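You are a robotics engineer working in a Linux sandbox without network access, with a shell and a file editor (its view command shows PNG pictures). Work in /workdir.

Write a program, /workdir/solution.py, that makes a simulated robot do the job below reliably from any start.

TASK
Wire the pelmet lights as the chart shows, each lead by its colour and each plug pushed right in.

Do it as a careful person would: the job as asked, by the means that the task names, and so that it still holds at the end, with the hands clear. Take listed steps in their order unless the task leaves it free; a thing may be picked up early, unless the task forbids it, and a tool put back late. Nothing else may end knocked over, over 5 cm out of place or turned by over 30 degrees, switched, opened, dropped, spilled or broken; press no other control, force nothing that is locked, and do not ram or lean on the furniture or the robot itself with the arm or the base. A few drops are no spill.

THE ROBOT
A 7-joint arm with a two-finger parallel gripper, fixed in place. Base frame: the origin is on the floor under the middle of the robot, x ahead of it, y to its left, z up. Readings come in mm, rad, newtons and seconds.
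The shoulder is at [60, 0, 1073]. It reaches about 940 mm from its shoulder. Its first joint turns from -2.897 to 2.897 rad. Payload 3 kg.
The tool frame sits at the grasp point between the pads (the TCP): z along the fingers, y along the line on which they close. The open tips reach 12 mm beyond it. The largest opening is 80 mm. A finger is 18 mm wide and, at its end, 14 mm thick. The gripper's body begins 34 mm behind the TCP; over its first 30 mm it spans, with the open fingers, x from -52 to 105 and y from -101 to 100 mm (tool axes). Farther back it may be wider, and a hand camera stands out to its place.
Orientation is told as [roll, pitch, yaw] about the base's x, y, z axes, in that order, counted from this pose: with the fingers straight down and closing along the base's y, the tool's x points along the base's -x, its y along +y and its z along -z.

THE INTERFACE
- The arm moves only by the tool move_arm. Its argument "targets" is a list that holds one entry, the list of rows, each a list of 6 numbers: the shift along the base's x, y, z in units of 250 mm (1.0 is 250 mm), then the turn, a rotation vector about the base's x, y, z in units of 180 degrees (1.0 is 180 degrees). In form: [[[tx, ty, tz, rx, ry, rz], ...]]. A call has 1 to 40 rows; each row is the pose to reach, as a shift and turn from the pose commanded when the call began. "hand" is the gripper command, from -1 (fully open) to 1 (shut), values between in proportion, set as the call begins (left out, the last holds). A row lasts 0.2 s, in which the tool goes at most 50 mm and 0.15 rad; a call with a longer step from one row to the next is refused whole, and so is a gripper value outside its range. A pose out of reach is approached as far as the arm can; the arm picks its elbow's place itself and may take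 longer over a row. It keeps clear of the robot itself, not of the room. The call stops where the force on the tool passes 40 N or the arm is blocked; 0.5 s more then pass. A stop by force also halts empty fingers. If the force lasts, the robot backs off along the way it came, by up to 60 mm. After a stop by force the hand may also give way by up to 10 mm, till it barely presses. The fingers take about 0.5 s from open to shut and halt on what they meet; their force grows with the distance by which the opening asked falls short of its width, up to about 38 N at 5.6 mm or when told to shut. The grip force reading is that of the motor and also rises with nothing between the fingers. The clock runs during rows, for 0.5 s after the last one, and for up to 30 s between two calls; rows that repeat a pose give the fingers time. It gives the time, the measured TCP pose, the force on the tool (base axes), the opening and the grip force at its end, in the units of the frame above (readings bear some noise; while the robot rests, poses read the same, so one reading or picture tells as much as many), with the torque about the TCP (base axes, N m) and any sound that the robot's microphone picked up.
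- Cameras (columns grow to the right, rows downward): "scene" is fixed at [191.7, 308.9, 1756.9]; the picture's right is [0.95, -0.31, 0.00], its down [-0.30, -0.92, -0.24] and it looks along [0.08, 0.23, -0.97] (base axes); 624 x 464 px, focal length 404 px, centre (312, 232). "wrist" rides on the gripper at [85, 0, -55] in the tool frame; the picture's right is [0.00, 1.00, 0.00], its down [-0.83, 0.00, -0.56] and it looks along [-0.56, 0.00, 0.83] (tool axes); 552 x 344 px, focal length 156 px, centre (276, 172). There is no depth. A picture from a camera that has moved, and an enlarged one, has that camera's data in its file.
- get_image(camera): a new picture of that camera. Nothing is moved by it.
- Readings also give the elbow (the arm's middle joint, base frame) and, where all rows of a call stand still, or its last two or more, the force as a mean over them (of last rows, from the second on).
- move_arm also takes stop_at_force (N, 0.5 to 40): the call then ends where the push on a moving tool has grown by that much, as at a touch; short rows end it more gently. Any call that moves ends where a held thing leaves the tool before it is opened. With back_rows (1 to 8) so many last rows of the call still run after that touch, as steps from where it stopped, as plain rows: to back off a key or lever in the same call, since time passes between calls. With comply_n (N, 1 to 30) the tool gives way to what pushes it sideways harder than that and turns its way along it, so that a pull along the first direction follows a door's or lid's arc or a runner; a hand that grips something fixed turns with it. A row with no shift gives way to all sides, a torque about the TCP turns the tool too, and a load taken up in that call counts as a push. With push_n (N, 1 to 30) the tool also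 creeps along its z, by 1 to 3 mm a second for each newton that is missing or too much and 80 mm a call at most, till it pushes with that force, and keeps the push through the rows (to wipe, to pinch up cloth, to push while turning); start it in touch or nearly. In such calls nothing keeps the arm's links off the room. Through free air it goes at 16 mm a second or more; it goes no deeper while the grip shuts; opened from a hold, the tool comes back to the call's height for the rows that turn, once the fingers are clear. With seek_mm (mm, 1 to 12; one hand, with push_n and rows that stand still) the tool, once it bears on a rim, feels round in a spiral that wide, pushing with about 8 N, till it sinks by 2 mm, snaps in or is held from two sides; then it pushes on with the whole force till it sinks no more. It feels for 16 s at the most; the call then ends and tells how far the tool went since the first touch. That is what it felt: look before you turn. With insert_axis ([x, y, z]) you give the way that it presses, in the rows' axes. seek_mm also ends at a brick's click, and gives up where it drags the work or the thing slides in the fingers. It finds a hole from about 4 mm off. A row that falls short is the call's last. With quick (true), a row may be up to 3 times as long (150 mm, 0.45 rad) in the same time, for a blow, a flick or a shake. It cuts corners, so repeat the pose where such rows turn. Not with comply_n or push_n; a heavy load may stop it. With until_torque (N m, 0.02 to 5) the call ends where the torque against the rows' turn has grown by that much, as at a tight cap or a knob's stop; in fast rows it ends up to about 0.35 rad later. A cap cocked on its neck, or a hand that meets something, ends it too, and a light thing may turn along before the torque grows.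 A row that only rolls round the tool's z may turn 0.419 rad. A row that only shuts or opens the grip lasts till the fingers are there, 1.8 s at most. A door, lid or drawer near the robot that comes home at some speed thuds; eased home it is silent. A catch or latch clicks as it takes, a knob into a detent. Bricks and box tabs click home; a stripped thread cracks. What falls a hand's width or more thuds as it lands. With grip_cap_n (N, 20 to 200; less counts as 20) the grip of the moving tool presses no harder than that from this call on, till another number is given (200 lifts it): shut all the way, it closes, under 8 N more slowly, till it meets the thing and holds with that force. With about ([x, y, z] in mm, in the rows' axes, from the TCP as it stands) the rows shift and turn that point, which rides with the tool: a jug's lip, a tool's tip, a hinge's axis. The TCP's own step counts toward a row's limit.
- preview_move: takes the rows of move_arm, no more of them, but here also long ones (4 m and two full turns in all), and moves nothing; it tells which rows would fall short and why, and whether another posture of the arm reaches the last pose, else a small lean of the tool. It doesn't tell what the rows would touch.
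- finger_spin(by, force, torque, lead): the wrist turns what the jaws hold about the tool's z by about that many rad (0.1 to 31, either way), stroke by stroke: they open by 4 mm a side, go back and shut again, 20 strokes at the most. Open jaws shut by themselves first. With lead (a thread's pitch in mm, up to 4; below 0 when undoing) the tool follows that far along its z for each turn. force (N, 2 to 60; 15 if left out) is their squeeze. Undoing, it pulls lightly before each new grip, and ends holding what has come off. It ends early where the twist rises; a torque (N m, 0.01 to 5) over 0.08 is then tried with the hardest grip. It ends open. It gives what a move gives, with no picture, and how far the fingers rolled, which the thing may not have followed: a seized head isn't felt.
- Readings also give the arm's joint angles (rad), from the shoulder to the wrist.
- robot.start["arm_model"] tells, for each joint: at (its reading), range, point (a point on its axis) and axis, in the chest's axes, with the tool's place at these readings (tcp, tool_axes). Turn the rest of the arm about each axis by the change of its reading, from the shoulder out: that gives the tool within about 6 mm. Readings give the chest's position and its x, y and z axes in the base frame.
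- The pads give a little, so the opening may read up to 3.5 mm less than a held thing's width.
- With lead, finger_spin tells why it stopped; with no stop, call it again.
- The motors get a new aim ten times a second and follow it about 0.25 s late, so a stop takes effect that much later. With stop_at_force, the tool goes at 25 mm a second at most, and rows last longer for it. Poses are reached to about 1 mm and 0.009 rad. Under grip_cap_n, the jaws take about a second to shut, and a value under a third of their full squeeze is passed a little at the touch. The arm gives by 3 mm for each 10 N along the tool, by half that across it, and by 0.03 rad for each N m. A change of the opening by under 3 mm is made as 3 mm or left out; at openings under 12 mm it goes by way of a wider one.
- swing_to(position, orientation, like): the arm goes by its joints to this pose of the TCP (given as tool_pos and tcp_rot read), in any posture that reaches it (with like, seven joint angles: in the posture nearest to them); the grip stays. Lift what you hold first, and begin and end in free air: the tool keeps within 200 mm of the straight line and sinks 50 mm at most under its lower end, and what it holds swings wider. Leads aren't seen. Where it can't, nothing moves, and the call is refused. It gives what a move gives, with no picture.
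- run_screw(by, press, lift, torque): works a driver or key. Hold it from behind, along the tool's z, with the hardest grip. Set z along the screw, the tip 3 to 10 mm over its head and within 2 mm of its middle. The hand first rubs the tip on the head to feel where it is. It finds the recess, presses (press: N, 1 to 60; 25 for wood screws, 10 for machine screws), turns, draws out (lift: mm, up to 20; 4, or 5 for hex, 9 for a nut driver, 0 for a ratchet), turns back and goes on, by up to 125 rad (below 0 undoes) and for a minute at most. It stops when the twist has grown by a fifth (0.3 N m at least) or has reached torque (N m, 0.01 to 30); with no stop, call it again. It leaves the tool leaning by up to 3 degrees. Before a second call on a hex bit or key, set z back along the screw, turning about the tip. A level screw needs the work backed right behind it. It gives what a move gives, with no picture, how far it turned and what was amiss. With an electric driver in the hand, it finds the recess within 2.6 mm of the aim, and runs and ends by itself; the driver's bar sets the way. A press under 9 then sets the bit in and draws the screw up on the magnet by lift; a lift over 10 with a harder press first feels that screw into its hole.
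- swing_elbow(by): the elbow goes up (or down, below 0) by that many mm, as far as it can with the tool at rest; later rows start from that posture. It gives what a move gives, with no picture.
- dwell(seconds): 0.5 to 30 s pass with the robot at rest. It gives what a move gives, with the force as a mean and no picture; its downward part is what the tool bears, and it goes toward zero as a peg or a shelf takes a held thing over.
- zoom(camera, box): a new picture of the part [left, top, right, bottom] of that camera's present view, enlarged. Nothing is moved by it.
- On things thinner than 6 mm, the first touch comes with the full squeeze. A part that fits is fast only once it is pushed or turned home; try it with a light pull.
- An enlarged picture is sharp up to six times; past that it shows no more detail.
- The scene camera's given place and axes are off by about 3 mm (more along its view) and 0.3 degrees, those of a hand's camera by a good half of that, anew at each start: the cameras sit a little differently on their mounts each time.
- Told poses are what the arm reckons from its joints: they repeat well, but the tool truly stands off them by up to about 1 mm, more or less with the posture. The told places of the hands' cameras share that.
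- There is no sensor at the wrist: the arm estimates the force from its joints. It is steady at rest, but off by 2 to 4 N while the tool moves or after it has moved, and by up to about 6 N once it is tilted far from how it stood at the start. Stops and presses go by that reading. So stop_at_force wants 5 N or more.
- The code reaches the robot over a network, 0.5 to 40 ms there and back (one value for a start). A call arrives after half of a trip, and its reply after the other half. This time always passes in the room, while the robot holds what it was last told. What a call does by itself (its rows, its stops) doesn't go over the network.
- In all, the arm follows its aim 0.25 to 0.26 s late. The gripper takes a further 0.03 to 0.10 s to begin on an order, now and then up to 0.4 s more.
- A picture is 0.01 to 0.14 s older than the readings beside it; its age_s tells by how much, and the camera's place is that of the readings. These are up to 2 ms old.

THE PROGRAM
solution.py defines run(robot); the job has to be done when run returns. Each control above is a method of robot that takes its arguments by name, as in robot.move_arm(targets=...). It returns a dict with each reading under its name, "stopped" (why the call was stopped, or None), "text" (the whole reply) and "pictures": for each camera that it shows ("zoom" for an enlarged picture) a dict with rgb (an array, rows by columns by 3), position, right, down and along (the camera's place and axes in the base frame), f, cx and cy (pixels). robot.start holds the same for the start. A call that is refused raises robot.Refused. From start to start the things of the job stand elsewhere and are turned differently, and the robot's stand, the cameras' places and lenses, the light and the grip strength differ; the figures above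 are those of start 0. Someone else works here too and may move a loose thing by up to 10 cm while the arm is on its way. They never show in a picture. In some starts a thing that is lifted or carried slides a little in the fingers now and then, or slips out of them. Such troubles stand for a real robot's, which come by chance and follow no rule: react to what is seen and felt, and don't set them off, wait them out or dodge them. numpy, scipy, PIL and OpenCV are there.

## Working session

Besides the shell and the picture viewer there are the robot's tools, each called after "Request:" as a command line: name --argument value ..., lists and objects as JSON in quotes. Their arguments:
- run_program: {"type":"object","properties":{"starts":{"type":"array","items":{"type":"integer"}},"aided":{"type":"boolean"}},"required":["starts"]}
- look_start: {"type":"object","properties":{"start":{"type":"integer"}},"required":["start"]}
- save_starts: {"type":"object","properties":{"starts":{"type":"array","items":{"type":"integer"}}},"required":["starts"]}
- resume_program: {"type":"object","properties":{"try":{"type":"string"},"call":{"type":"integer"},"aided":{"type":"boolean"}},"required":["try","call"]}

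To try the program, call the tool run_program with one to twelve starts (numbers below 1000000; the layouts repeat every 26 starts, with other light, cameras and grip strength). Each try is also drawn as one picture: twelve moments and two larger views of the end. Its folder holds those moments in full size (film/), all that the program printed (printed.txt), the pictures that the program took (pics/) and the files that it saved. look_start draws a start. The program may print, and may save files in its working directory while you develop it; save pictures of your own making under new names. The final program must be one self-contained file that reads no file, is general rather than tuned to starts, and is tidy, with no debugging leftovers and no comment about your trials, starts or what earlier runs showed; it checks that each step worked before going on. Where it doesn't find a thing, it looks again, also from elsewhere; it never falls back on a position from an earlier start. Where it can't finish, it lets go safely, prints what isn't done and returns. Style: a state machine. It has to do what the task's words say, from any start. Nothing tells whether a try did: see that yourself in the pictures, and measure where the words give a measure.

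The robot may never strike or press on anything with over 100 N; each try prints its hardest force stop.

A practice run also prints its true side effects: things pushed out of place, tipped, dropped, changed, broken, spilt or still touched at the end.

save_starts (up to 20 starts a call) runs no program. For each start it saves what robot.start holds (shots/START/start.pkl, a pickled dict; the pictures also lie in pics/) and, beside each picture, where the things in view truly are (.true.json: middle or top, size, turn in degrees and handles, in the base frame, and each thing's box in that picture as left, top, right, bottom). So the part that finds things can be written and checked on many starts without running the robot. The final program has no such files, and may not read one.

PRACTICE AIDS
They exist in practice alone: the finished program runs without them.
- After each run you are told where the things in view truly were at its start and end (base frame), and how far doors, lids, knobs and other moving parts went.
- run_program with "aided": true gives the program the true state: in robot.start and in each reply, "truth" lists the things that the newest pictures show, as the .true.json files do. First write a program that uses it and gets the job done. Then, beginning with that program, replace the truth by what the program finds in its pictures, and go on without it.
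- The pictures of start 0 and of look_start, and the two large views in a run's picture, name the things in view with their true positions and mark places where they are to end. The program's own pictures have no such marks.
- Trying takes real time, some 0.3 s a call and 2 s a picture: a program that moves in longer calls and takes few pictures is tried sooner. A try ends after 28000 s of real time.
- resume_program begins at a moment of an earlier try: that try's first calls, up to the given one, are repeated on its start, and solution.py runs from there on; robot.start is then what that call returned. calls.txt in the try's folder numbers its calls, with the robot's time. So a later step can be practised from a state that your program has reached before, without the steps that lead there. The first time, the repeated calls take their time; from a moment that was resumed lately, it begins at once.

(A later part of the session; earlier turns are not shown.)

```bash
cd /workdir && cat src/p2_arm.py src/p3_view.py
```

```text
# ------------------------------------------------------------------------------------------ the arm

FREE_AIR = 195.0


def tool_in_base(reading):
    axes = Rotation.from_euler("xyz", reading["tcp_rot"]).as_matrix() @ FINGERS_DOWN
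    return np.array(reading["tool_pos"]), axes


class Arm:
    """Moves the hand to poses in the working frame, by ways that keep clear of the room."""

    def __init__(self, robot):
        self.robot, self.kinematics, self.room = robot, Kinematics(robot.start), Room()
        self.frame = Frame()
        self.camera_errors = {"wrist": np.zeros(6), "scene": np.zeros(6)}
        self.reading = robot.start
        self.opening = robot.start["opening"]
        self.aim = tool_in_base(self.reading)

    def _to_pose(self, at, axes):
        return self.unwound(Pose.from_axes(self.frame.from_base(at), self.frame.axes.T @ axes))

    def _to_base(self, pose):
        return self.frame.to_base(pose.at), self.frame.axes @ pose.axes

    @property
    def pose(self):
        """The pose last commanded."""
        return self._to_pose(*self.aim)

    @property
    def measured(self):
        return self._to_pose(*tool_in_base(self.reading))

    def unwound(self, pose):
        """The same pose, its heading counted so that a straight way to it stays in the wrist's range."""
        at = self.frame.to_base(pose.at)
        turn = self.kinematics.wrist_turn(at, pose.heading + self.frame.yaw)
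        middle = self.kinematics.bearing(self.frame.origin)
        return replace(pose, heading=middle + wrap(self.kinematics.bearing(at) - middle) + turn - self.frame.yaw)

    def posture(self, pose):
        """Joint angles that reach the pose with the links clear of the room, or None."""
        joints = self.kinematics.solve(*self._to_base(pose))
        if joints is None:
            return None
        middles, radii = self.kinematics.link_balls(joints)
        return joints if (self.room.distance(self.frame.from_base(middles)) - radii).min() > 8 else None

    def fits(self, pose, opening, margin=4.0):
        return self.room.hand_clearance(pose, opening) > margin and self.posture(pose) is not None

    def way_is_clear(self, poses, opening, margin=3.0):
        poses = [self.unwound(p) for p in poses]
        legs = list(zip(poses, poses[1:]))
        margin = min(margin, self.room.hand_clearance(poses[0], opening) - 1)
        return (all(self.room.hand_clearance(p, opening) > margin for a, b in legs for p in a.line_to(b, 12, 0.1))
                and all(self.posture(p) is not None for a, b in legs for p in a.line_to(b, 70, 0.45)))

    def way_to(self, goal, opening, start=None, height=110.0):
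        """Waypoints to the goal: up, away from the board as far as the turn needs, across, and down."""
        start = start or self.pose
        over = [p.at_height(max(p.at[2], min(height, 85))) for p in (start, goal)]
        if not (self.fits(goal, opening, 3) and self.way_is_clear([start, over[0]], opening)
                and self.way_is_clear([goal, over[1]], opening)):
            return None
        for back, up in ((0, 0), (60, 0), (120, 0), (150, 70), (190, 0), (190, 150)):
            for lean in (1, 0.5, 0):
                ends = [Pose(np.r_[p.at[0], np.clip(p.at[1], -200 if lean == 0 else -999, -back),
                                   max(p.at[2], height + up)], p.heading, lean * p.lean, lean * p.roll) for p in over]
                if self.way_is_clear([over[0], *ends, over[1]], opening):
                    return [over[0], *ends, over[1], goal]
        return None

    def _call(self, rows, opening=None, **options):
        if opening is not None:
            self.opening, options["hand"] = opening, 1 - opening / 40
        self.reading = self.robot.move_arm(targets=[[[float(v) for v in row] for row in rows]], **options)
        return self.reading["stopped"]

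    def move(self, *poses, step=40.0, turn=0.13, **options):
        """Go through the poses in straight lines. Gives the reason if the robot stopped early."""
        corners = [self.pose] + [self.unwound(p) for p in poses]
        path = [self._to_base(p) for a, b in zip(corners, corners[1:]) for p in a.line_to(b, step, turn)]
        path.append(self._to_base(corners[-1]))
        for first in range(0, len(path), 40):
            part, (at, axes) = path[first:first + 40], self.aim
            rows = [np.r_[(p - at) / 250, Rotation.from_matrix(a @ axes.T).as_rotvec() / np.pi] for p, a in part]
            stopped = self._call(rows, **options)
            options.pop("opening", None)
            self.aim = part[-1]
            short = np.linalg.norm(self.aim[0] - self.reading["tool_pos"]) > 12
            if stopped or short:
                self.settle()
                return stopped or "the arm fell short"
        return None

    def go(self, *poses, **options):
        stopped = self.move(*poses, **options)
        if stopped:
            raise Trouble(stopped)

    def glide(self, *poses, **options):
        """As `go`. Passing a stretched pose, the shoulder or the wrist can flip over, which leaves the
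        joints little room; so in free air the hand goes in short legs, and the posture is set right."""
        corners, leg = [self.pose] + [self.unwound(p) for p in poses], []
        for pose in [p for a, b in zip(corners, corners[1:]) for p in a.line_to(b, 210, 1.0)]:
            leg.append(pose)
            if pose.at[2] > FREE_AIR:
                self.go(*leg, **options)
                leg = []
                usual = self.posture(pose)
                if usual is not None and np.abs(usual - self.reading["joint angles"]).max() > 1.1:
                    log("SWING", pose, self.reading["joint angles"], usual)
                    self.swing(pose)
        if leg or "opening" in options:
            self.go(*leg, **options)

    def travel(self, goal, height=110.0, **options):
        way = self.way_to(goal, max(self.reading["opening"], options.get("opening", 0)), height=height)
        if way is None:
            raise Trouble("there is no clear way for the hand")
        self.glide(*way, **options)

    def feel(self, goal, force, step=2.0):
        """Go slowly towards the goal. True if something was touched on the way."""
        return self.move(goal, step=step, stop_at_force=force) is not None

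    @property
    def snapped(self):
        return "snap" in self.reading["text"]

    def swing(self, pose):
        """Go to the pose by the joints, into the usual posture. For free air only."""
        (at, axes), joints = self._to_base(pose), self.posture(pose)
        if joints is None:
            raise Trouble("the pose is out of reach")
        turn = Rotation.from_matrix(axes @ FINGERS_DOWN).as_euler("xyz")
        with suppress(self.robot.Refused):
            self.reading = self.robot.swing_to(position=at.tolist(), orientation=turn.tolist(), like=joints.tolist())
            self.settle()

    def settle(self):
        """Take the measured pose as the commanded one."""
        self.aim = tool_in_base(self.reading)

    def set_opening(self, opening):
        """Gives the opening that the fingers came to."""
        self._call(np.zeros((3, 6)), opening)
        return self.reading["opening"]

    def look(self, at=None, camera="wrist"):
        """A new picture, enlarged to the points `at` if they are given."""
        if at is None:
            picture = self.robot.get_image(camera=camera)["pictures"][camera]
        else:
            picture = self.robot.zoom(camera=camera, box=self.camera(camera).box_around(at))["pictures"]["zoom"]
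        return View(picture, self.frame).corrected(self.camera_errors[camera])

    def camera(self, name="wrist"):
        """The camera's first picture, with the camera placed where it is now."""
        picture = dict(self.robot.start["pictures"][name])
        if name == "wrist":
            (first_at, first_axes), (at, axes) = tool_in_base(self.robot.start), tool_in_base(self.reading)
            turn = axes @ first_axes.T
            picture.update({key: turn @ picture[key] for key in ("right", "down", "along")},
                           position=at + turn @ (picture["position"] - first_at))
        return View(picture, self.frame)


# ----------------------------------------------------------------------------------------- pictures

class View:
    """A picture with its camera, told in a frame."""

    def __init__(self, picture, frame):
        self.rgb = np.ascontiguousarray(picture["rgb"])
        self.at = frame.from_base(picture["position"])
        self.axes = np.array([picture["right"], picture["down"], picture["along"]]) @ frame.axes
        self.focal, self.centre = picture["f"], np.array([picture["cx"], picture["cy"]]) - 0.5

    def corrected(self, error):
        """The same picture, its camera shifted and turned in its own axes by the six numbers."""
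        view = copy(self)
        view.at = self.at + error[:3] @ self.axes
        view.axes = Rotation.from_rotvec(error[3:]).as_matrix() @ self.axes
        return view

    def told_in(self, origin, axes):
        """The same picture, told in a frame with this origin and these axes."""
        view = copy(self)
        view.at, view.axes = (self.at - origin) @ axes, self.axes @ axes
        return view

    def project(self, points):
        local = (points - self.at) @ self.axes.T
        return self.centre + self.focal * local[..., :2] / np.maximum(local[..., 2:], 1e-3)

    def rays(self, pixels):
        flat = (np.asarray(pixels, float) - self.centre) / self.focal
        return unit(flat @ self.axes[:2] + self.axes[2])

    def on_plane(self, pixels, axis, level):
        """Where the pixels' rays meet the plane on which coordinate `axis` is `level`."""
        rays = self.rays(pixels)
        return self.at + rays * ((level - self.at[axis]) / rays[..., axis])[..., None]

    def sample(self, image, points):
        """The image's values at the points (rows by columns by 3); 0 outside the picture."""
        pixels = np.clip(self.project(points), -9, 9999).astype(np.float32)
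        return cv2.remap(image, pixels[..., 0], pixels[..., 1], cv2.INTER_LINEAR)

    def box_around(self, points):
        """The part of the picture that holds the points, in the picture's shape, for enlarging."""
        size = np.array(self.rgb.shape[1::-1], float)
        pixels = np.clip(self.project(points) + 0.5, 0, size)
        low, high = pixels.min(0), pixels.max(0)
        half = size / 2 * np.clip(((high - low) / size).max(), 1 / 6, 1)
        middle = np.clip((low + high) / 2, half, size - half)
        return [float(v) for v in np.r_[middle - half, middle + half]]


def hue_saturation_value(rgb, blur=0.6):
    """Hue in degrees, saturation from 0 to 1, value from 0 to 255."""
    return cv2.split(cv2.cvtColor(cv2.GaussianBlur(rgb.astype(np.float32), (0, 0), blur), cv2.COLOR_RGB2HSV))


def plane(corner, across, down, width, height, step):
    """A sheet of points (rows by columns by 3), to see a flat thing square on."""
    a, d = np.meshgrid(np.arange(0, width, step), np.arange(0, height, step))
    return corner + a[..., None] * across + d[..., None] * down
```

```bash
cd /workdir && cat src/p4_board.py
```

```text
# ------------------------------------------------------------------------- the board and its chart

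def board_pattern():
    """Places on and around the board: what shows there, and how much that speaks for the board."""
    on = np.concatenate([np.linspace(a + 10, b - 10, 2 + (b - a) // 35) for a, b in MODULES])
    gaps = [-365, -263, -114, 112, 138, 232, 262, 365]
    bare = np.r_[-385, -360, -260:141:40, 247, 360, 385]
    return (("white", 1.0, np.r_[grid(on, [10, 28], [101]), grid(on, [0], [40])]),
            ("white", -1.0, np.r_[grid(gaps, [30], [101]), grid(on, [-14], [20])]),
            ("wood", 1.0, np.r_[grid(bare, [38], [120, 150]), grid(bare, [46], [165])]),
            ("wood", -0.5, np.r_[grid([-412, 412], [38], [120, 150]), grid(bare[3:-4], [70], [178])]),
            ("green", 0.5, grid(bare, [-60], [0])))


def find_board(view):
    """The board's frame, roughly, from a picture from above (base frame), and a score up to 2.5."""
    hue, saturation, value = hue_saturation_value(view.rgb)
    masks = {"white": (saturation < 0.18) & (value > 105),
             "wood": (hue > 20) & (hue < 49) & (saturation > 0.43) & (value > 40),
             "green": (hue > 90) & (hue < 180) & (saturation > 0.16)}
    if not masks["wood"].any():
        return Frame(), 0.0
    soft = {name: cv2.GaussianBlur(mask.astype(np.float32), (0, 0), 1.5) for name, mask in masks.items()}
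    pattern = board_pattern()

    def score(origins, yaw):
        origins = np.c_[origins, np.full(len(origins), BENCH_HEIGHT)][:, None]
        return sum(weight * view.sample(soft[name], origins + Frame(yaw=yaw).to_base(points)).mean(1)
                   for name, weight, points in pattern)

    wood = view.on_plane(np.argwhere(masks["wood"])[:, ::-1], 2, BENCH_HEIGHT + 135)
    wood = 12 * np.unique(np.round(wood[:, :2] / 12), axis=0)
    guesses = []
    for yaw in rad(np.arange(-180, 180, 3)):
        origins = wood - 38 * towards(yaw + FACING)[:2]
        scores = score(origins, yaw)
        guesses.append((scores.max(), *origins[scores.argmax()], 300 * yaw))
    simplex = max(guesses)[1:] + np.r_[np.zeros((1, 3)), 6 * np.eye(3)]
    best = minimize(lambda v: -score(v[None, :2], v[2] / 300)[0], simplex[0], method="Nelder-Mead",
                    options={"initial_simplex": simplex, "xatol": 0.2})
    return Frame([*best.x[:2], BENCH_HEIGHT], best.x[2] / 300), -best.fun


def grey(view):
    return view.rgb.astype(np.float32).mean(2)


def hole_contrast(view, points, rim=7.5):
    """How much each point of the faces looks like a dark hole with white all round it."""
    image = grey(view)
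    ring = np.min([view.sample(image, points + rim * (np.cos(a) * X + np.sin(a) * Z))
                   for a in rad(np.arange(0, 360, 45))], 0)
    return np.maximum(ring - view.sample(image, points), 0) / (ring + 30)


def find_hole(view, guess, reach, rim=7.5):
    """The middle of the hole near the guess, in the plane of the faces; None if it doesn't show."""
    near = plane(guess - reach * (X + Z), X, Z, 2 * reach, 2 * reach, 0.5)
    contrast = hole_contrast(view, near, rim)
    if contrast.max() < 0.25:
        return None
    middle = near[contrast > 0.8 * contrast.max()].mean(0)
    for _ in range(2):
        patch = plane(middle - 6.5 * (X + Z), X, Z, 13.1, 13.1, 0.25)
        shade = view.sample(grey(view), patch)
        dark = np.clip((0.8 * np.percentile(shade, 75) - shade) / np.percentile(shade, 75), 0, 0.4)
        dark *= np.linalg.norm(patch - middle, axis=2) < rim - 1
        if not 12 < dark.sum() / 0.4 / 16 < 70:
            return None
        middle = (patch * dark[..., None]).sum((0, 1)) / dark.sum()
    return middle


def sockets_moved(by):
    """The sockets of a board that is shifted and a little turned (x, y, z, turn)."""
    return by[..., None, :3] + SOCKETS + by[..., None, 3:] * SOCKETS[:, :1] * Y


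def locate_sockets(views):
    """How the board stands in the frame (shift, turn) and how the camera sits on its mount, or None."""
    near = np.arange(-20, 21, 2.5)
    guesses = grid(near, near, near[2:-2], rad([-1, -0.5, 0, 0.5, 1]))
    guess = guesses[sum(hole_contrast(view, sockets_moved(guesses)).sum(1) for view in views).argmax()]
    sights = []
    for view in views:
        holes = {k: find_hole(view, point, 5) for k, point in enumerate(sockets_moved(guess))}
        holes = {k: view.project(hole) for k, hole in holes.items() if hole is not None}
        if holes:
            sights.append((view, list(holes), np.array(list(holes.values()))))
    seen = [k for _, ks, _ in sights for k in ks]
    if len(set(seen)) < len(SOCKETS) or len(seen) < 1.5 * len(SOCKETS):
        return None

    def misses(v):
        true_views = [(view.corrected(v[4:]), ks, pixels) for view, ks, pixels in sights]
        rays = [np.cross(sockets_moved(v[:4])[ks] - view.at, view.rays(pixels)) for view, ks, pixels in true_views]
        return np.r_[np.vstack(rays).ravel(), v[4:7] / 4, v[7:] / rad(0.25)]

    fit = least_squares(misses, np.r_[guess, np.zeros(6)], loss="soft_l1", x_scale="jac")
    return (fit.x[:4], fit.x[4:]) if np.percentile(np.abs(fit.fun), 95) < 2 else None


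CHART_UP = unit(CHART_TOP - CHART_FOOT)
CHART_SHEET = plane(CHART_TOP - 250 * X, X, -CHART_UP, 500, 310, 1.0)


def read_chart(view):
    """The colour that the chart gives each socket, from left to right, or None.

    The chart draws the sockets in one row, spaced as on the board, each as a dot in its lead's colour.
    """
    hue, saturation, value = hue_saturation_value(view.sample(view.rgb, CHART_SHEET))
    paper = cv2.dilate(value, np.ones((21, 21)))
    tinted = (saturation > 0.35) & (value > 0.3 * paper)
    inks = {"black": (value < 0.55 * paper) & ~tinted, "red": tinted & ((hue < 20) | (hue > 335)),
            "blue": tinted & (hue > 195) & (hue < 250), "yellow": tinted & (hue > 30) & (hue < 65)}
    ink = np.stack([inks[colour] for colour in COLOURS], -1).astype(np.float32)
    dots = cv2.GaussianBlur(ink, (0, 0), 3) - cv2.GaussianBlur(ink, (0, 0), 7)
    rows = grid(np.arange(225, 276), np.arange(60, 200), np.arange(0.5, 0.65, 0.004))
    columns = np.round(rows[:, :1] + rows[:, 2:] * SOCKETS[:, 0]).astype(int)
    found = cv2.dilate(dots, np.ones((5, 3)))[rows[:, 1:2].astype(int), columns]
    best = found[np.log(np.maximum(found.max(2), 0.01)).sum(1).argmax()]
    colours = [COLOURS[n] for n in best.argmax(1)]
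    return colours if best.max(1).min() > 0.15 and sorted(colours) == sorted(2 * COLOURS) else None
```

```bash
cd /workdir && cat src/p5_table.py
```

```text
# ------------------------------------------------------------------------------ plugs in pictures

def blurred(image, sigma):
    return cv2.GaussianBlur(image.astype(np.float32), (0, 0), sigma)


def disc(radius):
    return cv2.getStructuringElement(cv2.MORPH_ELLIPSE, (2 * radius + 1, 2 * radius + 1))


def widened(mask, radius):
    return cv2.dilate(mask.astype(np.uint8), disc(radius)) > 0


def mean_around(image, where, sigma):
    """The image's local mean over the pixels `where`."""
    return ((blurred(image * where, sigma) + 1e-3 * (image * where).sum() / (where.sum() + 1))
            / (blurred(where, sigma) + 1e-3))


def lead_masks(rgb):
    """Where each lead's colour shows, where the green table does, and where a pin may glint."""
    hue, saturation, value = hue_saturation_value(rgb)
    chroma = saturation * value
    tinted = (saturation > 0.45) & (value > 28) & (chroma > 0.42 * cv2.dilate(chroma, disc(2)))
    masks = {"red": tinted & ((hue < 24) | (hue > 335)), "blue": tinted & (hue > 192) & (hue < 250),
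             "yellow": tinted & (hue > 36) & (hue < 68)}
    coloured = masks["red"] | masks["blue"] | masks["yellow"]
    red, green, blue = cv2.split(blurred(rgb, 0.6))
    greenness = green - (red + blue) / 2
    masks["table"] = (hue > 85) & (hue < 185) & (greenness > 0.12 * green + 2)
    light, tint = (image / (mean_around(image, masks["table"], 9) + 1) for image in (green, greenness))
    masks["black"] = ~widened(coloured, 2) & (tint + 0.5 * light < 0.8) & (light < 1.3)
    masks["pin"] = ~coloured & (light > 1.3) & (greenness < 0.12 * green)
    return masks


@dataclass(frozen=True, eq=False)
class Plug:
    """A plug: the middle of its body, where its pin points, and how far the pin is raised."""
    colour: str
    at: np.ndarray
    heading: float
    pitch: float = 0.0

    def point(self, along):
        return self.at + along * (np.cos(self.pitch) * towards(self.heading) + np.sin(self.pitch) * Z)

    def surroundings(self, reach):
        return self.at + grid([-reach, reach], [-reach, reach], [-reach / 2, reach / 2])


ROUNDING = 3.0


def body_edges():
    """Points on the edges of the plug's body, less its rounding; each edge's direction and its corner."""
    half = np.array([SHOULDER, PLUG_HALF_WIDTH, PLUG_HALF_WIDTH]) - ROUNDING
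    rows = []
    for axis, count in ((0, 8), (1, 4), (2, 4)):
        direction = np.eye(3)[axis]
        for corner in np.insert(grid([-1, 1], [-1, 1]), axis, 0, axis=1):
            rows += [(half * (corner + t * direction), direction, corner) for t in np.linspace(-1, 1, count)]
    return np.array(rows).transpose(1, 0, 2)


BODY_EDGES = body_edges()


def outline_match(view, mask, poses, margin):
    """For each pose (x, y, z, heading, pitch), the share of the body's outline that bounds the mask."""
    points, directions, corners = BODY_EDGES
    axes = Rotation.from_euler("ZY", poses[:, 3:] * [1, -1]).as_matrix()
    rays = unit(points - (view.at - poses[:, None, :3]) @ axes)
    normals = np.cross(rays, directions)
    weights = np.linalg.norm(normals, axis=2)
    normals *= (np.sign((normals * corners).sum(2)) / (weights + 1e-6))[..., None]
    weights *= (normals * corners).min(2) > -0.02
    inside, outside = (view.sample(image, poses[:, None, :3] + (points + r * normals) @ axes.transpose(0, 2, 1))
                       for image, r in ((mask, ROUNDING - margin), (1 - mask, ROUNDING + margin)))
    return (weights * inside * outside).sum(1) / weights.sum(1)


def fit_plug(sights, guess, spread):
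    """The plug near the guess whose outline fits the (view, mask) pairs best, and how well (up to 1).

    `spread` holds the first steps of the search: along the plug, across it, up, turning and pitching.
    """
    pose = np.r_[guess.at, guess.heading, guess.pitch]
    steps = grid(*[[0, -s, s] if s else [0] for s in spread])
    steps[:, :3] = Frame(yaw=guess.heading).to_base(steps[:, :3])
    for scale, margin in ((1, 2.4), (0.5, 1.6), (0.25, 1.0), (0.1, 0.6)):
        soft = [(view, blurred(mask, 0.5 * margin * view.focal / np.linalg.norm(view.at - guess.at)))
                for view, mask in sights]
        for _ in range(6):
            poses = pose + scale * steps
            scores = np.mean([outline_match(view, mask, poses, margin) for view, mask in soft], 0)
            pose = poses[scores.argmax()]
            if scores.argmax() == 0:
                break
    match = min(outline_match(view, mask.astype(np.float32), pose[None], 1.8)[0] for view, mask in sights)
    return Plug(guess.colour, pose[:3], *pose[3:]), match


def right_way_round(plug, view, masks):
    """The plug with its pin ahead and its cable behind, and how plainly these show (up to 3)."""
    def share(name, end, first, last, wide):
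        cuts = np.array([end.point(along) + np.linspace(-wide, wide, 9)[:, None] * towards(end.heading + FACING)
                         for along in np.linspace(first, last, 8)])
        return view.sample(masks[name].astype(np.float32), cuts).max(1).mean()

    ends = [plug, replace(plug, heading=plug.heading + np.pi, pitch=-plug.pitch)]
    signs = [share("pin", end, 16, 24, 2) + share(end.colour, end, -19, -28, 5) + share(end.colour, end, -28, -38, 10)
             for end in ends]
    return ends[np.argmax(signs)], abs(signs[0] - signs[1])


# ------------------------------------------------------------------------------ the table from above

MAP_CORNER = np.array([-470.0, -350.0, 3.0])
MAP = plane(MAP_CORNER, X, Y, 920, 362, 1.0)
RIGHT_IN = 2.2  # the widest gap at which a plug counts as pushed right in


def distance_to(mask):
    return cv2.distanceTransform((~mask).astype(np.uint8), cv2.DIST_L2, 5)


def on_map(image, points):
    """The values of a map (1 mm to a pixel) at the points; 0 outside it."""
    cells = np.round(points[..., :2] - MAP_CORNER[:2]).astype(int)
    within = np.all((cells >= 0) & (cells < image.shape[::-1]), -1)
    return image[cells[..., 1] * within, cells[..., 0] * within] * within


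def patches(at, heading, along, across):
    """For each place and heading, a patch of points (places by points by 3)."""
    offsets = grid(along, across)
    return (at[:, None] + offsets[:, :1] * towards(heading)[:, None]
            + offsets[:, 1:] * towards(heading + FACING)[:, None])


def body_templates():
    """For each heading: a filter that answers to a plug's body, but less to a wider heap."""
    offsets = plane(-18 * (X + Y), X, Y, 37, 37, 1.0)
    for heading in rad(np.arange(0, 180, 15)):
        along, across = np.abs(offsets @ towards(heading)), np.abs(offsets @ towards(heading + FACING))
        body, beside = (along < 12) & (across < 6), (along < 12) & (across > 11) & (across < 14)
        yield heading, (body / body.sum() - 0.3 * beside / beside.sum()).astype(np.float32)


def seated_plug(k, colour):
    return Plug(colour, SOCKETS[k] - (SHOULDER + 1) * Y, FACING)


class Survey:
    """The table as the views from above show it: the plugs in the sockets, a map of each lead, and its
    loose plugs."""

    def __init__(self, views, chart, plugs_in):
        self.views, self.masks = views, [lead_masks(view.rgb) for view in views]
        self.gaps = {k: self._gap(k, colour, k in plugs_in) for k, colour in enumerate(chart)}
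        self.plugs_in = {k: seated_plug(k, chart[k]) for k, gap in self.gaps.items() if gap is not None}
        layers = self.layers = [self._layers(view, masks) for view, masks in zip(views, self.masks)]
        nearest = np.argmin([np.abs(MAP[..., 0] - view.at[0]) for view in views], 0)
        self.maps = {name: np.choose(nearest, [layer[name] for layer in layers]) for name in layers[0]}
        self.table = self._table_top()
        self.maps = {name: layer & self.table for name, layer in self.maps.items()}
        self.edge_distance = cv2.distanceTransform(np.pad(self.table, ((1, 0), (1, 1))).astype(np.uint8),
                                                   cv2.DIST_L2, 5)[1:, 1:-1]
        self.traces = {}
        self.plugs = {colour: self._find_plugs(colour) for colour in COLOURS}

    def _gap(self, k, colour, was_in):
        """How far a plug of that colour stands out from the socket's face; None if there is none in it."""
        n = self.nearest_view(SOCKETS[k])
        view, top = self.views[n], plane(SOCKETS[k] + [-6, -2, PLUG_HALF_WIDTH], X, -Y, 12.1, 26, 0.25)
        white = view.rgb.min(2).astype(np.float32)
        face = np.percentile(view.sample(white, plane(SOCKETS[k] - [16, 0, 12], X, Z, 32, 30, 1)), 80)
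        gap = 0.25 * ((view.sample(white, top) < 0.6 * face).mean(1) > 0.75).argmax()
        body = view.sample(self.masks[n][colour].astype(np.float32), top[56:, 8:-8]).mean()
        return gap if (was_in and gap < RIGHT_IN) or (body > 0.8 and gap < 10) else None

    def lead_on_hand(self):
        """Whether a lead went along with the hand: it then shows in one view far from where it does in the next."""
        strays = [a[colour] & self.table & b["seen"] & (distance_to(b[colour]) > 60) for colour in COLOURS
                  for pair in zip(self.layers, self.layers[1:]) for a, b in (pair, pair[::-1])]
        log("strays", max(stray.sum() for stray in strays))
        return max(stray.sum() for stray in strays) > 300

    @staticmethod
    def _layers(view, masks):
        layers = {name: view.sample(mask.astype(np.float32), MAP) > 0.5 for name, mask in masks.items()}
        layers["seen"] = ~widened(view.sample(np.ones(view.rgb.shape[:2], np.float32), MAP) < 0.5, 25)
        others = widened(layers["red"] | layers["blue"] | layers["yellow"] | layers["pin"], 3)
        green = view.sample(blurred(view.rgb[..., 1], 0.5), MAP)
        light = np.minimum(green / (mean_around(green, layers["table"] & ~others, 12) + 1), 1)
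        light[others] = 0
        thin = light < 0.76 * cv2.morphologyEx(light, cv2.MORPH_CLOSE, disc(5))
        layers["black"] |= thin & ~others
        chroma = np.ptp(view.sample(view.rgb.astype(np.float32), MAP), axis=2)
        layers["vivid"] = np.any([layers[colour] & (chroma > 0.72 * cv2.dilate(chroma * layers[colour], disc(7)))
                                  for colour in COLOURS[1:]], 0)
        return layers

    def _table_top(self):
        green = cv2.morphologyEx(self.maps["table"].astype(np.uint8), cv2.MORPH_OPEN, disc(6))
        if not green.any():
            raise Trouble("the table does not show")
        top = cv2.fillConvexPoly(np.zeros_like(green), cv2.convexHull(cv2.findNonZero(green)), 1)
        return cv2.erode(top, disc(2)) > 0

    def nearest_view(self, point):
        return int(np.argmin([abs(view.at[0] - point[0]) for view in self.views]))

    def outline(self, plug, margin):
        """The part of the map that the plug covers, as the nearest view sees it."""
        body = Frame(plug.at, plug.heading).to_base(grid(*[[-h, h] for h in (SHOULDER, 7, 7)]))
        view = self.views[self.nearest_view(plug.at)]
        corners = view.on_plane(view.project(np.vstack([body, plug.point(PIN_TIP), plug.point(RELIEF_END)])), 2, 3)
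        hull = cv2.convexHull(np.round(corners - MAP_CORNER)[:, :2].astype(np.int32))
        return widened(cv2.fillConvexPoly(np.zeros(MAP.shape[:2], np.uint8), hull, 1), margin)

    def _find_plugs(self, colour):
        seated = self.seated(colour)
        mask = self.maps[colour].copy()
        for plug in seated:
            mask &= ~self.outline(plug, 5)
        headings, filters = zip(*body_templates())
        answers = np.array([cv2.filter2D(mask.astype(np.float32), -1, f) for f in filters])
        best, found = answers.max(0), []
        for _ in range(5):
            cell = np.unravel_index(best.argmax(), best.shape)
            if best[cell] < 0.6:
                break
            guess = Plug(colour, MAP[cell] + 4 * Z, headings[answers[:, cell[0], cell[1]].argmax()])
            n = self.nearest_view(guess.at)
            plug, match = fit_plug([(self.views[n], self.masks[n][colour])], guess, (2, 2, 0, rad(8), 0))
            best[self.outline(guess, 4)] = 0
            if match > 0.45 and all(np.linalg.norm(plug.at - other.at) > 12 for _, other in found):
                plug, sure = right_way_round(plug, self.views[n], self.masks[n])
                found.append((match + 0.1 * sure, plug))
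        return [plug for _, plug in sorted(found, key=lambda f: -f[0])][:2 - len(seated)]

    def others(self, colour):
        return np.any([self.maps[c] for c in COLOURS if c != colour], 0)

    def trace(self, plug, step=6.0, beams=150):
        """The cable's course from the plug on: places and headings, `step` apart, as far as it shows."""
        if plug in self.traces:
            return self.traces[plug]
        own = np.clip(1.5 * blurred(self.maps[plug.colour], 1.2), 0, 1)
        worth = np.maximum(2 * own - 1, np.where(widened(self.others(plug.colour), 4) | ~self.table, -0.15, -1))
        worth = np.pad(worth[:-1], ((0, 1), (0, 0))) + 0.15
        view = self.views[self.nearest_view(plug.at)]
        start = view.on_plane(view.project(plug.point(RELIEF_END)), 2, 3)
        turns = rad(np.array([0, -6, 6, -13, 13, -22, 22, -33, 33]))
        paths, scores, best = np.array([[[*start, plug.heading + np.pi]]]), np.zeros(1), (0.0, None)
        for _ in range(int(CABLE_LENGTH / step)):
            headings = paths[:, -1, 3:] + turns
            ahead = paths[:, -1, None, :3] + step * towards(headings)
            gain = sum(on_map(worth, ahead - back * towards(headings)) - 0.15 for back in (0, step / 2)) / 2
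            totals = (scores[:, None] + gain - 2.5 * turns ** 2).ravel()
            ends = np.c_[ahead.reshape(-1, 3), headings.ravel()]
            order = np.argsort(-totals)
            _, distinct = np.unique(np.round(ends[order] / [2, 2, 1, 0.2]), axis=0, return_index=True)
            keep = order[np.sort(distinct)[:beams]]
            paths, scores = np.concatenate([paths[keep // len(turns)], ends[keep, None]], 1), totals[keep]
            if scores[0] > best[0] or best[1] is None:
                best = scores[0], paths[0]
        return self.traces.setdefault(plug, best[1])

    def seated(self, colour):
        return [plug for plug in self.plugs_in.values() if plug.colour == colour]

    def courses(self, colour):
        """The lead's course from each loose end on, as far as it lies on the table.

        Gives the end's plug (None if it is hidden) and rows of a place, the heading away from that
        plug, and the distance from it along the lead.
        """
        def measured(path, unseen=0.0):
            course = np.c_[path, unseen - RELIEF_END + 6.0 * np.arange(len(path))]
            return course[course[:, 4] < LEAD_LENGTH - 170]

        plugs, seated = self.plugs[colour], self.seated(colour)
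        courses = [(plug, measured(self.trace(plug))) for plug in plugs]
        if len(plugs) + len(seated) < 2 and self.maps[colour].any():
            middle = MAP[np.unravel_index((self.maps[colour] * self.edge_distance).argmax(), MAP.shape[:2])]
            starts = plugs + seated or [Plug(colour, middle - RELIEF_END * towards(a), a) for a in np.arange(0, 6, 0.5)]
            path = max((self.trace(start) for start in starts), key=len)[::-1] + [0, 0, 0, np.pi]
            course = measured(path, np.clip(CABLE_LENGTH - 6.0 * len(path), 0, 150))
            courses.append((None, course[:max(len(path) - 25, 0)] if seated else course))
        return [(plug, course) for plug, course in courses if len(course) > 1]

    def length_under(self, plug, others):
        """How much of the lead has to slide out from under the other leads if this plug is lifted.

        A coloured cable pales where another crosses over it; the black one lies under where the other doesn't.
        """
        path = self.trace(plug)
        cuts = patches(path[:, :3], path[:, 3], np.arange(-5, 1), np.arange(-4, 5)).reshape(-1, 9, 3)
        hidden = ~on_map(self.maps[plug.colour] & (self.maps["vivid"] | (plug.colour == "black")), cuts).any(1)
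        lengths = [0.0]
        for other in others:
            if plug.colour == "black":
                covered = on_map(self.maps[other] & self.maps["vivid"], cuts[:, 3:6]).all(1)
            else:
                covered = on_map(widened(self.maps[other], 8 if other == "black" else 1), cuts[:, 4])
            lengths += list(LEAD_LENGTH - np.flatnonzero(hidden & covered))
        return max(lengths)
```

```bash
cd /workdir && cat src/p6_plan.py
```

```text
# ----------------------------------------------------------------------------------------- planning

HOVER = 70.0
STIFF_LENGTH = 66.0  # held this near its plug, a cable carries the plug without sagging much
TIP = np.array([GRIP_BEHIND_MIDDLE + PIN_TIP, 0, -GRIP_ABOVE_AXIS]) @ Pose(0, 0.0, LEAN).axes


@dataclass(frozen=True, eq=False)
class Grip:
    """A place to take hold of a lead: on the plug itself, or on the cable `slack` behind its middle.

    The hand faces the way the plug points, or with `reverse` the other way, and is turned from that
    by `twist`. The fingers turn the lead by that much as they shut.
    """
    colour: str
    pose: Pose
    opening: float
    twist: float
    reverse: bool
    plug: Plug = None
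    slack: float = 0.0

    @property
    def to_plug(self):
        return self.pose.heading + np.pi * self.reverse

    @property
    def way_out(self):
        """The first shift after the fingers have shut, which brings the plug out from under the modules."""
        reach = self.pose.at[1] + (min(self.slack, STIFF_LENGTH) + PIN_TIP) * max(np.sin(self.to_plug), 0)
        return np.array([0, -np.clip(reach + 30, 0, 90), 8])


@dataclass(frozen=True, eq=False)
class Plan:
    """A grip, the waypoints that lift and then carry the lead, and the socket, if it goes into one."""
    grip: Grip
    lift: list
    carry: list
    socket: int = None


def plug_grip(plug, twist=0.0, lean=LEAN, reverse=False):
    """`lean` is counted against the plug: where its pin dips, the hand stands more upright."""
    heading, pitch = plug.heading + twist + np.pi * reverse, -plug.pitch if reverse else plug.pitch
    offset = np.array([-GRIP_BEHIND_MIDDLE * lean / LEAN, 0, GRIP_ABOVE_AXIS if lean else 4.5])
    pose = Pose(plug.at + Rotation.from_euler("ZY", [heading, -pitch]).apply(offset), heading, min(lean + pitch, rad(29)))
    pose = pose.at_height(max(pose.at[2], fingertip_height(pose.lean) - 1.1))
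    return Grip(plug.colour, pose, 24 + 28 * abs(np.sin(twist)), twist, reverse, plug)


def cable_grip(colour, place, twist, lean, reverse):
    """`place` is a row of a course."""
    heading = place[3] + np.pi + twist + np.pi * reverse
    at = np.r_[place[:2], fingertip_height(lean)]
    opening = 12 + (4.5 + 18 * abs(np.sin(twist))) / np.cos(twist)
    return Grip(colour, Pose(at, heading, lean), opening, twist, reverse, slack=place[4])


def socket_pose(hole, gap, lean=LEAN, roll=0.0, tip=TIP):
    """The hand's pose with the pin's tip `gap` before the hole; `tip` is told in the tool's axes."""
    pose = Pose(np.zeros(3), FACING, lean, roll)
    return pose.shifted(hole - gap * Y - pose.axes @ tip)


def socket_roll(arm, k):
    """The least roll with which the hand reaches the socket, or None."""
    for roll in rad([0, 7, -7, 14, -14, 20, -20, 26, -26]):
        poses = [socket_pose(SOCKETS[k] + up * Z, gap, LEAN, roll) for gap, up in ((-20, 0), (-10, 0), (14, 0), (14, 50))]
        if arm.posture(poses[0]) is not None and all(arm.fits(pose, 26, 0) for pose in poses[1:]):
            return roll
    return None


def aloft(at, height):
    """A pose for carrying. The higher it is, the more the hand leans back, which the arm's reach asks for."""
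    return Pose(np.r_[at[:2], height], FACING, np.interp(height, [220, 600], [LEAN, rad(62)]))


def arc(spot, end, hang):
    """Points by which a lead that hangs over the spot is laid out from there, the hand going to `end`."""
    line = end - spot
    level, share = np.linalg.norm(line[:2]), np.linspace(0, 1, 6)[1:-1, None]
    angle, radius = share * np.arctan2(level, line[2]), 0.93 * hang * (1 - share) + np.linalg.norm(line) * share
    return spot + radius * (np.sin(angle) * line * [1, 1, 0] / level + np.cos(angle) * Z)


def stroke(points, width):
    """The part of the map under a line through the points."""
    line = np.round(points[:, :2] - MAP_CORNER[:2]).astype(np.int32)
    return cv2.polylines(np.zeros(MAP.shape[:2], np.uint8), [line], False, 1, width) > 0


class Planner:
    """Weighs the ways to take hold of a lead in a survey, and where to bring it.

    A lead that is dragged knots with the others. So it is lifted clear of the table, and its free plug
    is set down on a bare spot, before the held plug goes to its socket.
    """

    def __init__(self, arm, survey, tried):
        self.arm, self.survey, self.tried = arm, survey, tried
        self.leads = np.any([survey.maps[colour] for colour in COLOURS], 0)

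    # Where to take hold

    def _used(self, at, heading):
        """How often the hand was near these poses already, to no good."""
        return sum((np.linalg.norm((at - p.at)[..., :2], axis=-1) < 20) * (0.6 + 0.4 * np.cos(heading - p.heading) ** 8)
                   for p in self.tried)

    def _grip_cost(self, grip, room):
        """0 where the fingers have ample room, above 1 where they would meet something."""
        wide = grip.opening / 2 + 15
        zone = patches(grip.pose.at[None], np.array([grip.pose.heading]),
                       np.linspace(-10, 10, 8) + 8 * np.sin(grip.pose.lean), np.linspace(-wide, wide, 25))
        nearness = on_map(1 - np.minimum(room / 5, 1), zone)
        return nearness.max() + 20 * np.mean(nearness == 1) + self._used(grip.pose.at, grip.pose.heading)

    def _workable(self, grip):
        arm = self.arm
        return arm.fits(grip.pose, grip.opening, 5) and arm.way_to(grip.pose, grip.opening) is not None

    def _plug_grips(self, plug, twists, leans, ways):
        room = distance_to(self.leads & ~self.survey.outline(plug, 3) & ~stroke(self.survey.trace(plug)[:3], 10))
        grips = [plug_grip(plug, twist, lean, reverse) for twist in twists for lean in leans for reverse in ways]
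        return [(self._grip_cost(grip, room) + abs(grip.twist), grip) for grip in grips]

    def grip_to_plug_in(self, plug, limit):
        """The cost of the best grip from which the plug can be plugged in, and that grip; or None."""
        grips = self._plug_grips(plug, rad([0, 12, -12, 24, -24, 33, -33]), [LEAN], [False])
        return next((g for g in sorted(grips, key=lambda g: g[0]) if g[0] < limit and self._workable(g[1])), None)

    def grips_to_move(self, colour, plug, course):
        """Grips near a loose end that the hand can make, the best first."""
        leans = rad([0, 25, -25])
        grips = self._plug_grips(plug, rad([0, 18, -18, 35, -35]), leans, [False, True]) if plug else []
        for n in np.flatnonzero(on_map(widened(self.survey.maps[colour], 1), course))[1::2]:
            room = distance_to(self.leads & ~stroke(course[max(n - 6, 0):n + 7], 11))
            for twist, lean, reverse in grid(rad([0, 20, -20, 38, -38, 55, -55]), leans, [0, 1]):
                grip = cable_grip(colour, course[n], twist, lean, bool(reverse))
                effort = 0.3 + grip.slack / 150 + 0.4 * (grip.slack > STIFF_LENGTH) + twist ** 2 + 0.2 * abs(lean)
                inwards = np.sin(grip.to_plug) > np.sin(grip.to_plug - twist) + 0.1
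                grips.append((effort + 0.3 * inwards + self._grip_cost(grip, room), grip))
        return ((cost, grip) for cost, grip in sorted(grips, key=lambda g: g[0]) if self._workable(grip))

    # Where to set a plug down

    def _spots(self, lying, plugs, headings, costs, doubt):
        """The numbers of the spots from which a plug could be taken well, the best first.

        `lying` maps what is in the way, and the plug may come to lie about `doubt` from its spot.
        """
        near = 1 - np.minimum(distance_to(lying) / 25, 1)
        along, across = np.linspace(-20 - 2 * doubt, 20 + doubt, 9), np.linspace(-28 - doubt / 2, 28 + doubt / 2, 7)
        crowd = on_map(near, patches(plugs, headings, along, across))
        rim = on_map(self.survey.edge_distance, plugs) - 45 - doubt
        costs = costs + crowd.max(1) + 4 * crowd.mean(1) + np.clip(-rim / 15, 0, None) + self._used(plugs, headings)
        costs += np.clip(-np.sin(headings) - 0.3, 0, None)
        for n in np.argsort(costs)[:min(np.isfinite(costs).sum(), 1500)]:
            poses = [plug_grip(Plug("", plugs[n], headings[n] + off)).pose for off in rad([0, -12, 12])]
            if all(self.arm.room.hand_clearance(pose.shifted(doubt / 2 * Y), 30) > 15 for pose in poses) and all(
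                    self.arm.posture(pose.shifted(up * Z)) is not None for pose in poses for up in (0, HOVER)):
                yield n

    # Whole plans

    def _lift(self, grip):
        """Waypoints that peel the lead off the table, as far as a plug of it that is in allows; or None."""
        seated, start = self.survey.seated(grip.colour), grip.pose.shifted(grip.way_out)
        middle = MAP[self.survey.maps[grip.colour]].mean(0)
        height = max(LEAD_LENGTH - grip.slack, grip.slack) + 35
        if seated:
            middle, height = np.array([0.65 * seated[0].at[0] + 0.35 * middle[0], -170]), 380 - 0.6 * grip.slack
        for share in (1, 0.7, 0.4):
            over = np.array([share * np.clip(middle[0], -300, 300), np.clip(middle[1], -200, -150)])
            way = self.arm.way_to(aloft(over, min(height, 280)), 15, start=start, height=75)
            if way and self.arm.way_is_clear([way[-1], aloft(over, height)], 15):
                return [*way, aloft(over, height)]
        return None

    def plan_to_plug_in(self, grip, sockets):
        """The plan that brings the plug before one of the sockets, or None."""
        lift = self._lift(grip)
        for k in sorted(sockets, key=lambda k: -abs(SOCKETS[k, 0])):
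            if lift is None or socket_roll(self.arm, k) is None:
                continue
            end = aloft(SOCKETS[k] - 90 * Y, 140)
            if self.survey.seated(grip.colour):
                return Plan(grip, lift, [end], k)
            plugs = grid(np.arange(-380, 401, 20), np.arange(-260, -109, 15), [7])
            line = plugs - end.at
            taut = np.linalg.norm(line, axis=1) / LEAD_LENGTH
            costs = np.where((taut > 0.6) & (taut < 0.88), 4 * np.abs(taut - 0.8), np.inf)
            spots = self._spots(self.survey.others(grip.colour), plugs, np.arctan2(line[:, 1], line[:, 0]), costs, 35)
            for n in islice(spots, 12):
                points = [np.r_[plugs[n, :2], lift[-1].at[2]], *arc(plugs[n], end.at, LEAD_LENGTH)]
                carry = [*(aloft(point, point[2]) for point in points), end]
                if self.arm.way_is_clear([lift[-1], *carry], 15):
                    log("spot", plugs[n], taut[n])
                    return Plan(grip, lift, carry, k)
        return None

    def plan_to_move(self, colour, plug, course, on_top):
        """The plan that lays the lead so that one of its plugs is easy to take, or None."""
        grips = islice(self.grips_to_move(colour, plug, course), 5)
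        return next(filter(None, (self._plan_to_lay(grip, on_top) for _, grip in grips)), None)

    def _plan_to_lay(self, grip, on_top):
        """A free lead that lies on top and is held near its plug is only shifted. Of any other free lead
        the longer end is laid out, and of a lead that is plugged in the loose end.
        """
        seated = self.survey.seated(grip.colour)
        shift = on_top and not seated and grip.slack <= STIFF_LENGTH
        far_end = not shift and not seated and grip.slack < LEAD_LENGTH / 2
        hang = LEAD_LENGTH - grip.slack if far_end else grip.slack
        lift = [] if shift else self._lift(grip)
        if lift is None:
            return None
        spots = grid(np.arange(-380, 401, 20), np.arange(-270, -89, 20), [7], rad(np.arange(0, 360, 15)))
        plugs, headings = spots[:, :3], spots[:, 3]
        hands = plugs - (0.92 if far_end else 1) * hang * towards(headings)
        costs = np.where((on_map(self.survey.edge_distance, hands) > 20 + 40 * far_end) & (hands[:, 1] < -70), 0, np.inf)
        if far_end:
            costs += np.clip(-190 - (hands + plugs)[:, 1] / 2, 0, None) / 50
        if shift:
            turn = np.abs(wrap(headings - grip.to_plug + grip.twist))
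            costs += 0.5 * turn + np.linalg.norm(hands - grip.pose.at, axis=1) / 200
        for plug in seated:
            line = hands - plug.point(-100)
            taut = np.linalg.norm(line, axis=1) / (LEAD_LENGTH - grip.slack - 100)
            bend = np.abs(wrap(headings - np.arctan2(line[:, 1], line[:, 0])))
            costs += np.where(taut < 0.9, 1.5 * (1 - taut) + bend, np.inf)
        doubt = 0 if hang <= STIFF_LENGTH else 35
        for n in islice(self._spots(self.survey.others(grip.colour), plugs, headings, costs, doubt), 12):
            for lean in (grip.pose.lean, 0.0)[:1 + (grip.slack > 0)]:
                heading = headings[n] + np.pi * (grip.reverse != far_end)
                end = Pose(np.r_[hands[n, :2], fingertip_height(lean) + 1.5], heading, lean)
                carry = self._way_down(lift[-1] if lift else grip.pose.shifted(grip.way_out), plugs[n], end, hang)
                if carry:
                    log("spot", plugs[n], np.degrees(headings[n]), "hang", hang, "shift", shift)
                    return Plan(grip, lift, carry)
        return None

    def _way_down(self, start, spot, end, hang):
        """Waypoints that set the plug on the spot and the hand at `end`, drawing the cable straight; or None."""
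        if hang <= STIFF_LENGTH:
            down = [end.shifted(14 * Z + 0.3 * (spot - end.at) * [1, 1, 0]), end]
        else:
            points = [spot + (hang + 30) * Z, *arc(spot, end.at, hang)]
            down = [aloft(p, p[2]) if p[2] > 300 else replace(end, at=p + 15 * Z) for p in points] + [end]
        way = self.arm.way_to(down[0], 15, start=start, height=75)
        if way and self.arm.way_is_clear([*down, end.shifted(HOVER * Z)], 26):
            return way + down[1:]
        return None
```

```bash
cd /workdir && cat src/p7_hands.py
```

```text
# ------------------------------------------------------------------------------------ the handwork

STANDOFF = 11.0
HOME = SHOULDER - PIN_TIP
SNAG_FORCE = 15.0


def held_plug(views):
    """How the plug sits in the fingers, from pictures told in the axes of a well held plug, from the TCP.

    Its front upper edge, its rear lower edge and the gap between the pads show against the white
    module in one picture or another.
    """
    middle = np.array([GRIP_BEHIND_MIDDLE, 0, -GRIP_ABOVE_AXIS])
    across, outwards = np.arange(-10, 10, 0.1), np.arange(0, 18, 0.1)

    def white_behind(end):
        sheet = plane(middle + end * (SHOULDER - ROUNDING) * X - 10 * Y, Y, end * Z, 20, 18, 0.1)
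        shade = np.max([view.sample(blurred(view.rgb.min(2), 1) + 1, sheet) for view in views], 0)
        return (shade > 0.5 * np.percentile(shade, 90)) | (shade == 0)

    def edge(white, at, half_width):
        shows = np.convolve(white[:, np.abs(across - at) < half_width].mean(1) > 0.5, np.ones(10), "valid") == 10
        if not shows.any():
            raise Trouble("the plug does not show in the fingers")
        return outwards[shows.argmax()]

    front, rear = white_behind(1), white_behind(-1)
    above = edge(front, 0, 3.5)
    side = across[front[(outwards > above - 1) & (outwards < above + 3)].mean(0) > 0.4][[0, -1]].mean()
    below = min(edge(rear, side + off, 0.4) for off in (-4.2, 4.2))
    pitch = np.arcsin(np.clip(((above + below) / 2 - PLUG_HALF_WIDTH) / (SHOULDER - ROUNDING), -0.5, 0.5))
    return Plug("", middle + [0, side, (above - below) / 2], 0.0, pitch)


class Hands:
    """Takes hold of leads, lays them down and plugs them in, checking each step."""

    def __init__(self, arm):
        self.arm = arm

    def take(self, grip):
        self.arm.travel(grip.pose.shifted(HOVER * Z), opening=grip.opening)
        if grip.slack:
            self._take_cable(grip)
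        else:
            self._take_plug(grip)

    def _take_plug(self, grip):
        """Look from two heights, for the plug may have been moved or stand tilted; then shut on it."""
        arm, plug, sights = self.arm, grip.plug, []
        for spread, dips in (((3, 3, 0, rad(6), rad(5)), (0, 20, 40)), ((2, 1, 2, rad(3), rad(4)), (0,))):
            view = arm.look(plug.surroundings(36))
            masks = lead_masks(view.rgb)
            sights.append((view, masks[grip.colour]))
            guesses = [replace(plug, at=plug.at + dip / 5 * Z, pitch=plug.pitch - rad(dip)) for dip in dips]
            plug, match = max((fit_plug(sights, guess, spread) for guess in guesses), key=lambda fit: fit[1])
            log("hover", plug, match, right_way_round(plug, view, masks)[1])
            truth_near(arm, plug)
            if abs(plug.pitch) < rad(4.5) and plug.at[2] < PLUG_HALF_WIDTH + 3:
                flat = Plug(plug.colour, view.on_plane(view.project(plug.at), 2, PLUG_HALF_WIDTH), plug.heading)
                plug, _ = fit_plug(sights, flat, (2, 1, 0, rad(3), 0))
                log("flat", plug, _)
            turned, sure = right_way_round(plug, view, masks)
            if match < 0.5 or (turned is not plug and sure > 0.6):
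                raise Trouble(f"the {grip.colour} plug is not where it was seen")
            pose = plug_grip(plug, grip.twist, grip.pose.lean, grip.reverse).pose
            if not arm.way_is_clear([arm.pose, pose.shifted(25 * Z), pose], grip.opening, 1):
                raise Trouble(f"the {grip.colour} plug lies out of reach")
            arm.go(pose.shifted(25 * Z))
        self._shut_at(pose, pose, 11.5, 14.8)

    def _take_cable(self, grip):
        """Look from both sides, for the cable may have been moved or lie raised; then shut on it."""
        arm, pose = self.arm, grip.pose
        spot, sideways = np.r_[pose.at[:2], 0], towards(pose.heading + FACING - grip.twist)
        cut = plane(spot - 25 * sideways - 15 * Z, sideways, Z, 50, 80, 0.5)
        shows, hover = np.ones(cut.shape[:2], np.uint8), arm.pose
        for side in (32, -32):
            stands = [hover.shifted(share * side * sideways) for share in (1, 0.6, 0.3)]
            arm.go(next((p for p in stands if arm.way_is_clear([hover, p], grip.opening)), hover))
            view = arm.look(spot + grid([-36, 36], [-36, 36], [0, 30]))
            shows &= view.sample(lead_masks(view.rgb)[grip.colour].astype(np.float32), cut) > 0.5
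        count, labels = cv2.connectedComponents(shows)
        places = [cut[labels == n].mean(0) for n in range(1, count) if (labels == n).sum() > 40]
        places = [place for place in places if place[2] > -6]
        if not places:
            raise Trouble(f"the {grip.colour} lead is not where it was seen")
        place = min(places, key=lambda place: np.linalg.norm((place - spot) * [1, 1, 0.5]))
        raised = place[2] > 12
        pose = replace(pose, at=np.r_[place[:2], pose.at[2] + raised * (place[2] - 9)])
        log("cable off by", place - spot, len(places))
        if not arm.way_is_clear([arm.pose, pose.at_height(hover.at[2]), pose], grip.opening, 1):
            raise Trouble(f"the {grip.colour} lead lies too near the board")
        arm.go(pose.at_height(hover.at[2]), pose.shifted(18 * Z))
        self._shut_at(pose, pose if raised else pose.shifted(-5 * Z), 0.8, 7)

    def _shut_at(self, pose, lowest, thinnest, thickest):
        arm = self.arm
        arm.feel(lowest, 7, 3)
        if arm.measured.at[2] > pose.at[2] + 3.2:
            raise Trouble("a finger came down on something")
        width = arm.set_opening(0)
        log("shut", width, arm.measured.at[2] - pose.at[2])
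        if not thinnest < width < thickest:
            raise Trouble(f"the fingers shut to {width:.0f} mm, which is not what they were to hold")

    def carry(self, plan):
        arm = self.arm
        arm.glide(arm.pose.shifted(plan.grip.way_out), *plan.lift, stop_at_force=SNAG_FORCE)
        if plan.socket is None:
            arm.glide(*plan.carry[:-1], step=25)
            arm.feel(plan.carry[-1], 8, 4)
        else:
            arm.glide(*plan.carry, step=25)

    def put_down(self):
        """Lay what the hand holds on the table before the board; a hanging lead is laid out lengthwise."""
        arm = self.arm
        x, y, z = arm.pose.at
        if z > 420:
            end = np.array([x - 420 * np.sign(x + 0.01), -150, 120])
            arm.glide(*[aloft(p, p[2]) for p in (*arc(np.array([x, -170, 7]), end, z), end)], stop_at_force=SNAG_FORCE)
        end = Pose(np.r_[np.clip(arm.pose.at[0], -330, 330), -125, fingertip_height(LEAN) + 3], FACING, LEAN)
        arm.travel(end.shifted(15 * Z), height=75, stop_at_force=SNAG_FORCE)
        arm.feel(end, 8, 4)

    def let_go(self):
        """Open the fingers and draw them straight back."""
        arm = self.arm
        arm.set_opening(max(24, arm.reading["opening"]))
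        pose = arm.pose
        back = -pose.axes[:, 2] if pose.lean > 0 and pose.at[2] > 40 else Z
        arm.go(pose.shifted(35 * back), step=12)

    def _sight(self, k, roll):
        """Look at the held plug from above the hole and from below it, where the hole shows too.

        Gives the hole, the plug's tip in the tool's axes, and the plug's pitch.
        """
        arm, level, views = self.arm, Pose(0, 0.0, LEAN).axes, []
        for up in (11, -13):
            arm.go(socket_pose(SOCKETS[k] + up * Z, STANDOFF, LEAN, roll), step=10)
            at, axes = arm.measured.at, arm.measured.axes @ level.T
            view = arm.look(at + grid([0], [-20, 20], [-22, 14]) @ axes.T)
            views.append(view.told_in(at, axes))
        truth(arm, axes)
        hole, plug = find_hole(view, SOCKETS[k], 4, 6.0), held_plug(views)
        log("held", plug, "tip", plug.point(PIN_TIP), "hole", hole if hole is None else hole - SOCKETS[k])
        return SOCKETS[k] if hole is None else hole, plug.point(PIN_TIP) @ level, plug.pitch

    def plug_in(self, k):
        """True once the plug has snapped in. If it won't, it is tried a little higher, lower and tilted."""
        arm, roll = self.arm, socket_roll(self.arm, k)
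        arm.travel(socket_pose(SOCKETS[k] + 11 * Z, STANDOFF, LEAN, roll), step=22)
        for up, tilt in ((0, 0), (0, -3), (2, 0), (-2, 3)):
            if arm.reading["opening"] < 11:
                raise Trouble("the plug has slipped")
            hole, tip, pitch = self._sight(k, roll)
            leans = np.linspace(np.clip(LEAN - pitch + rad(tilt), rad(13), rad(37)), LEAN, 7)
            lean = next((v for v in leans if arm.fits(socket_pose(hole, HOME, v, roll, tip), 26, 0)), LEAN)
            arm.go(socket_pose(hole + up * Z, STANDOFF - 3, lean, roll, tip), step=8)
            if self._press(hole, tip):
                return True
            arm.go(arm.pose.shifted(-20 * Y), step=5)
        return False

    def _press(self, hole, tip):
        """Push straight on, and harder if the pin is in the hole. True once it has snapped in."""
        arm = self.arm
        for force in (22, 34):
            arm.feel(arm.pose.shifted(36 * Y), force, 1.5)
            depth = (arm.measured.at + arm.measured.axes @ tip - hole)[1]
            log("pressed", force, arm.snapped, arm.measured.at + arm.measured.axes @ tip - hole, np.degrees(arm.measured.lean))
            if arm.snapped or depth < 2:
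                break
        return arm.snapped

    def press_home(self, k, gap):
        """Take a plug that stands in its socket by `gap` short of home, and push it on."""
        arm, roll = self.arm, socket_roll(self.arm, k)
        pose = socket_pose(SOCKETS[k], HOME + gap, LEAN, roll)
        arm.travel(pose.shifted(-35 * pose.axes[:, 2]), opening=26)
        self._shut_at(pose, pose, 11.5, 14.8)
        self._press(SOCKETS[k], TIP)
```

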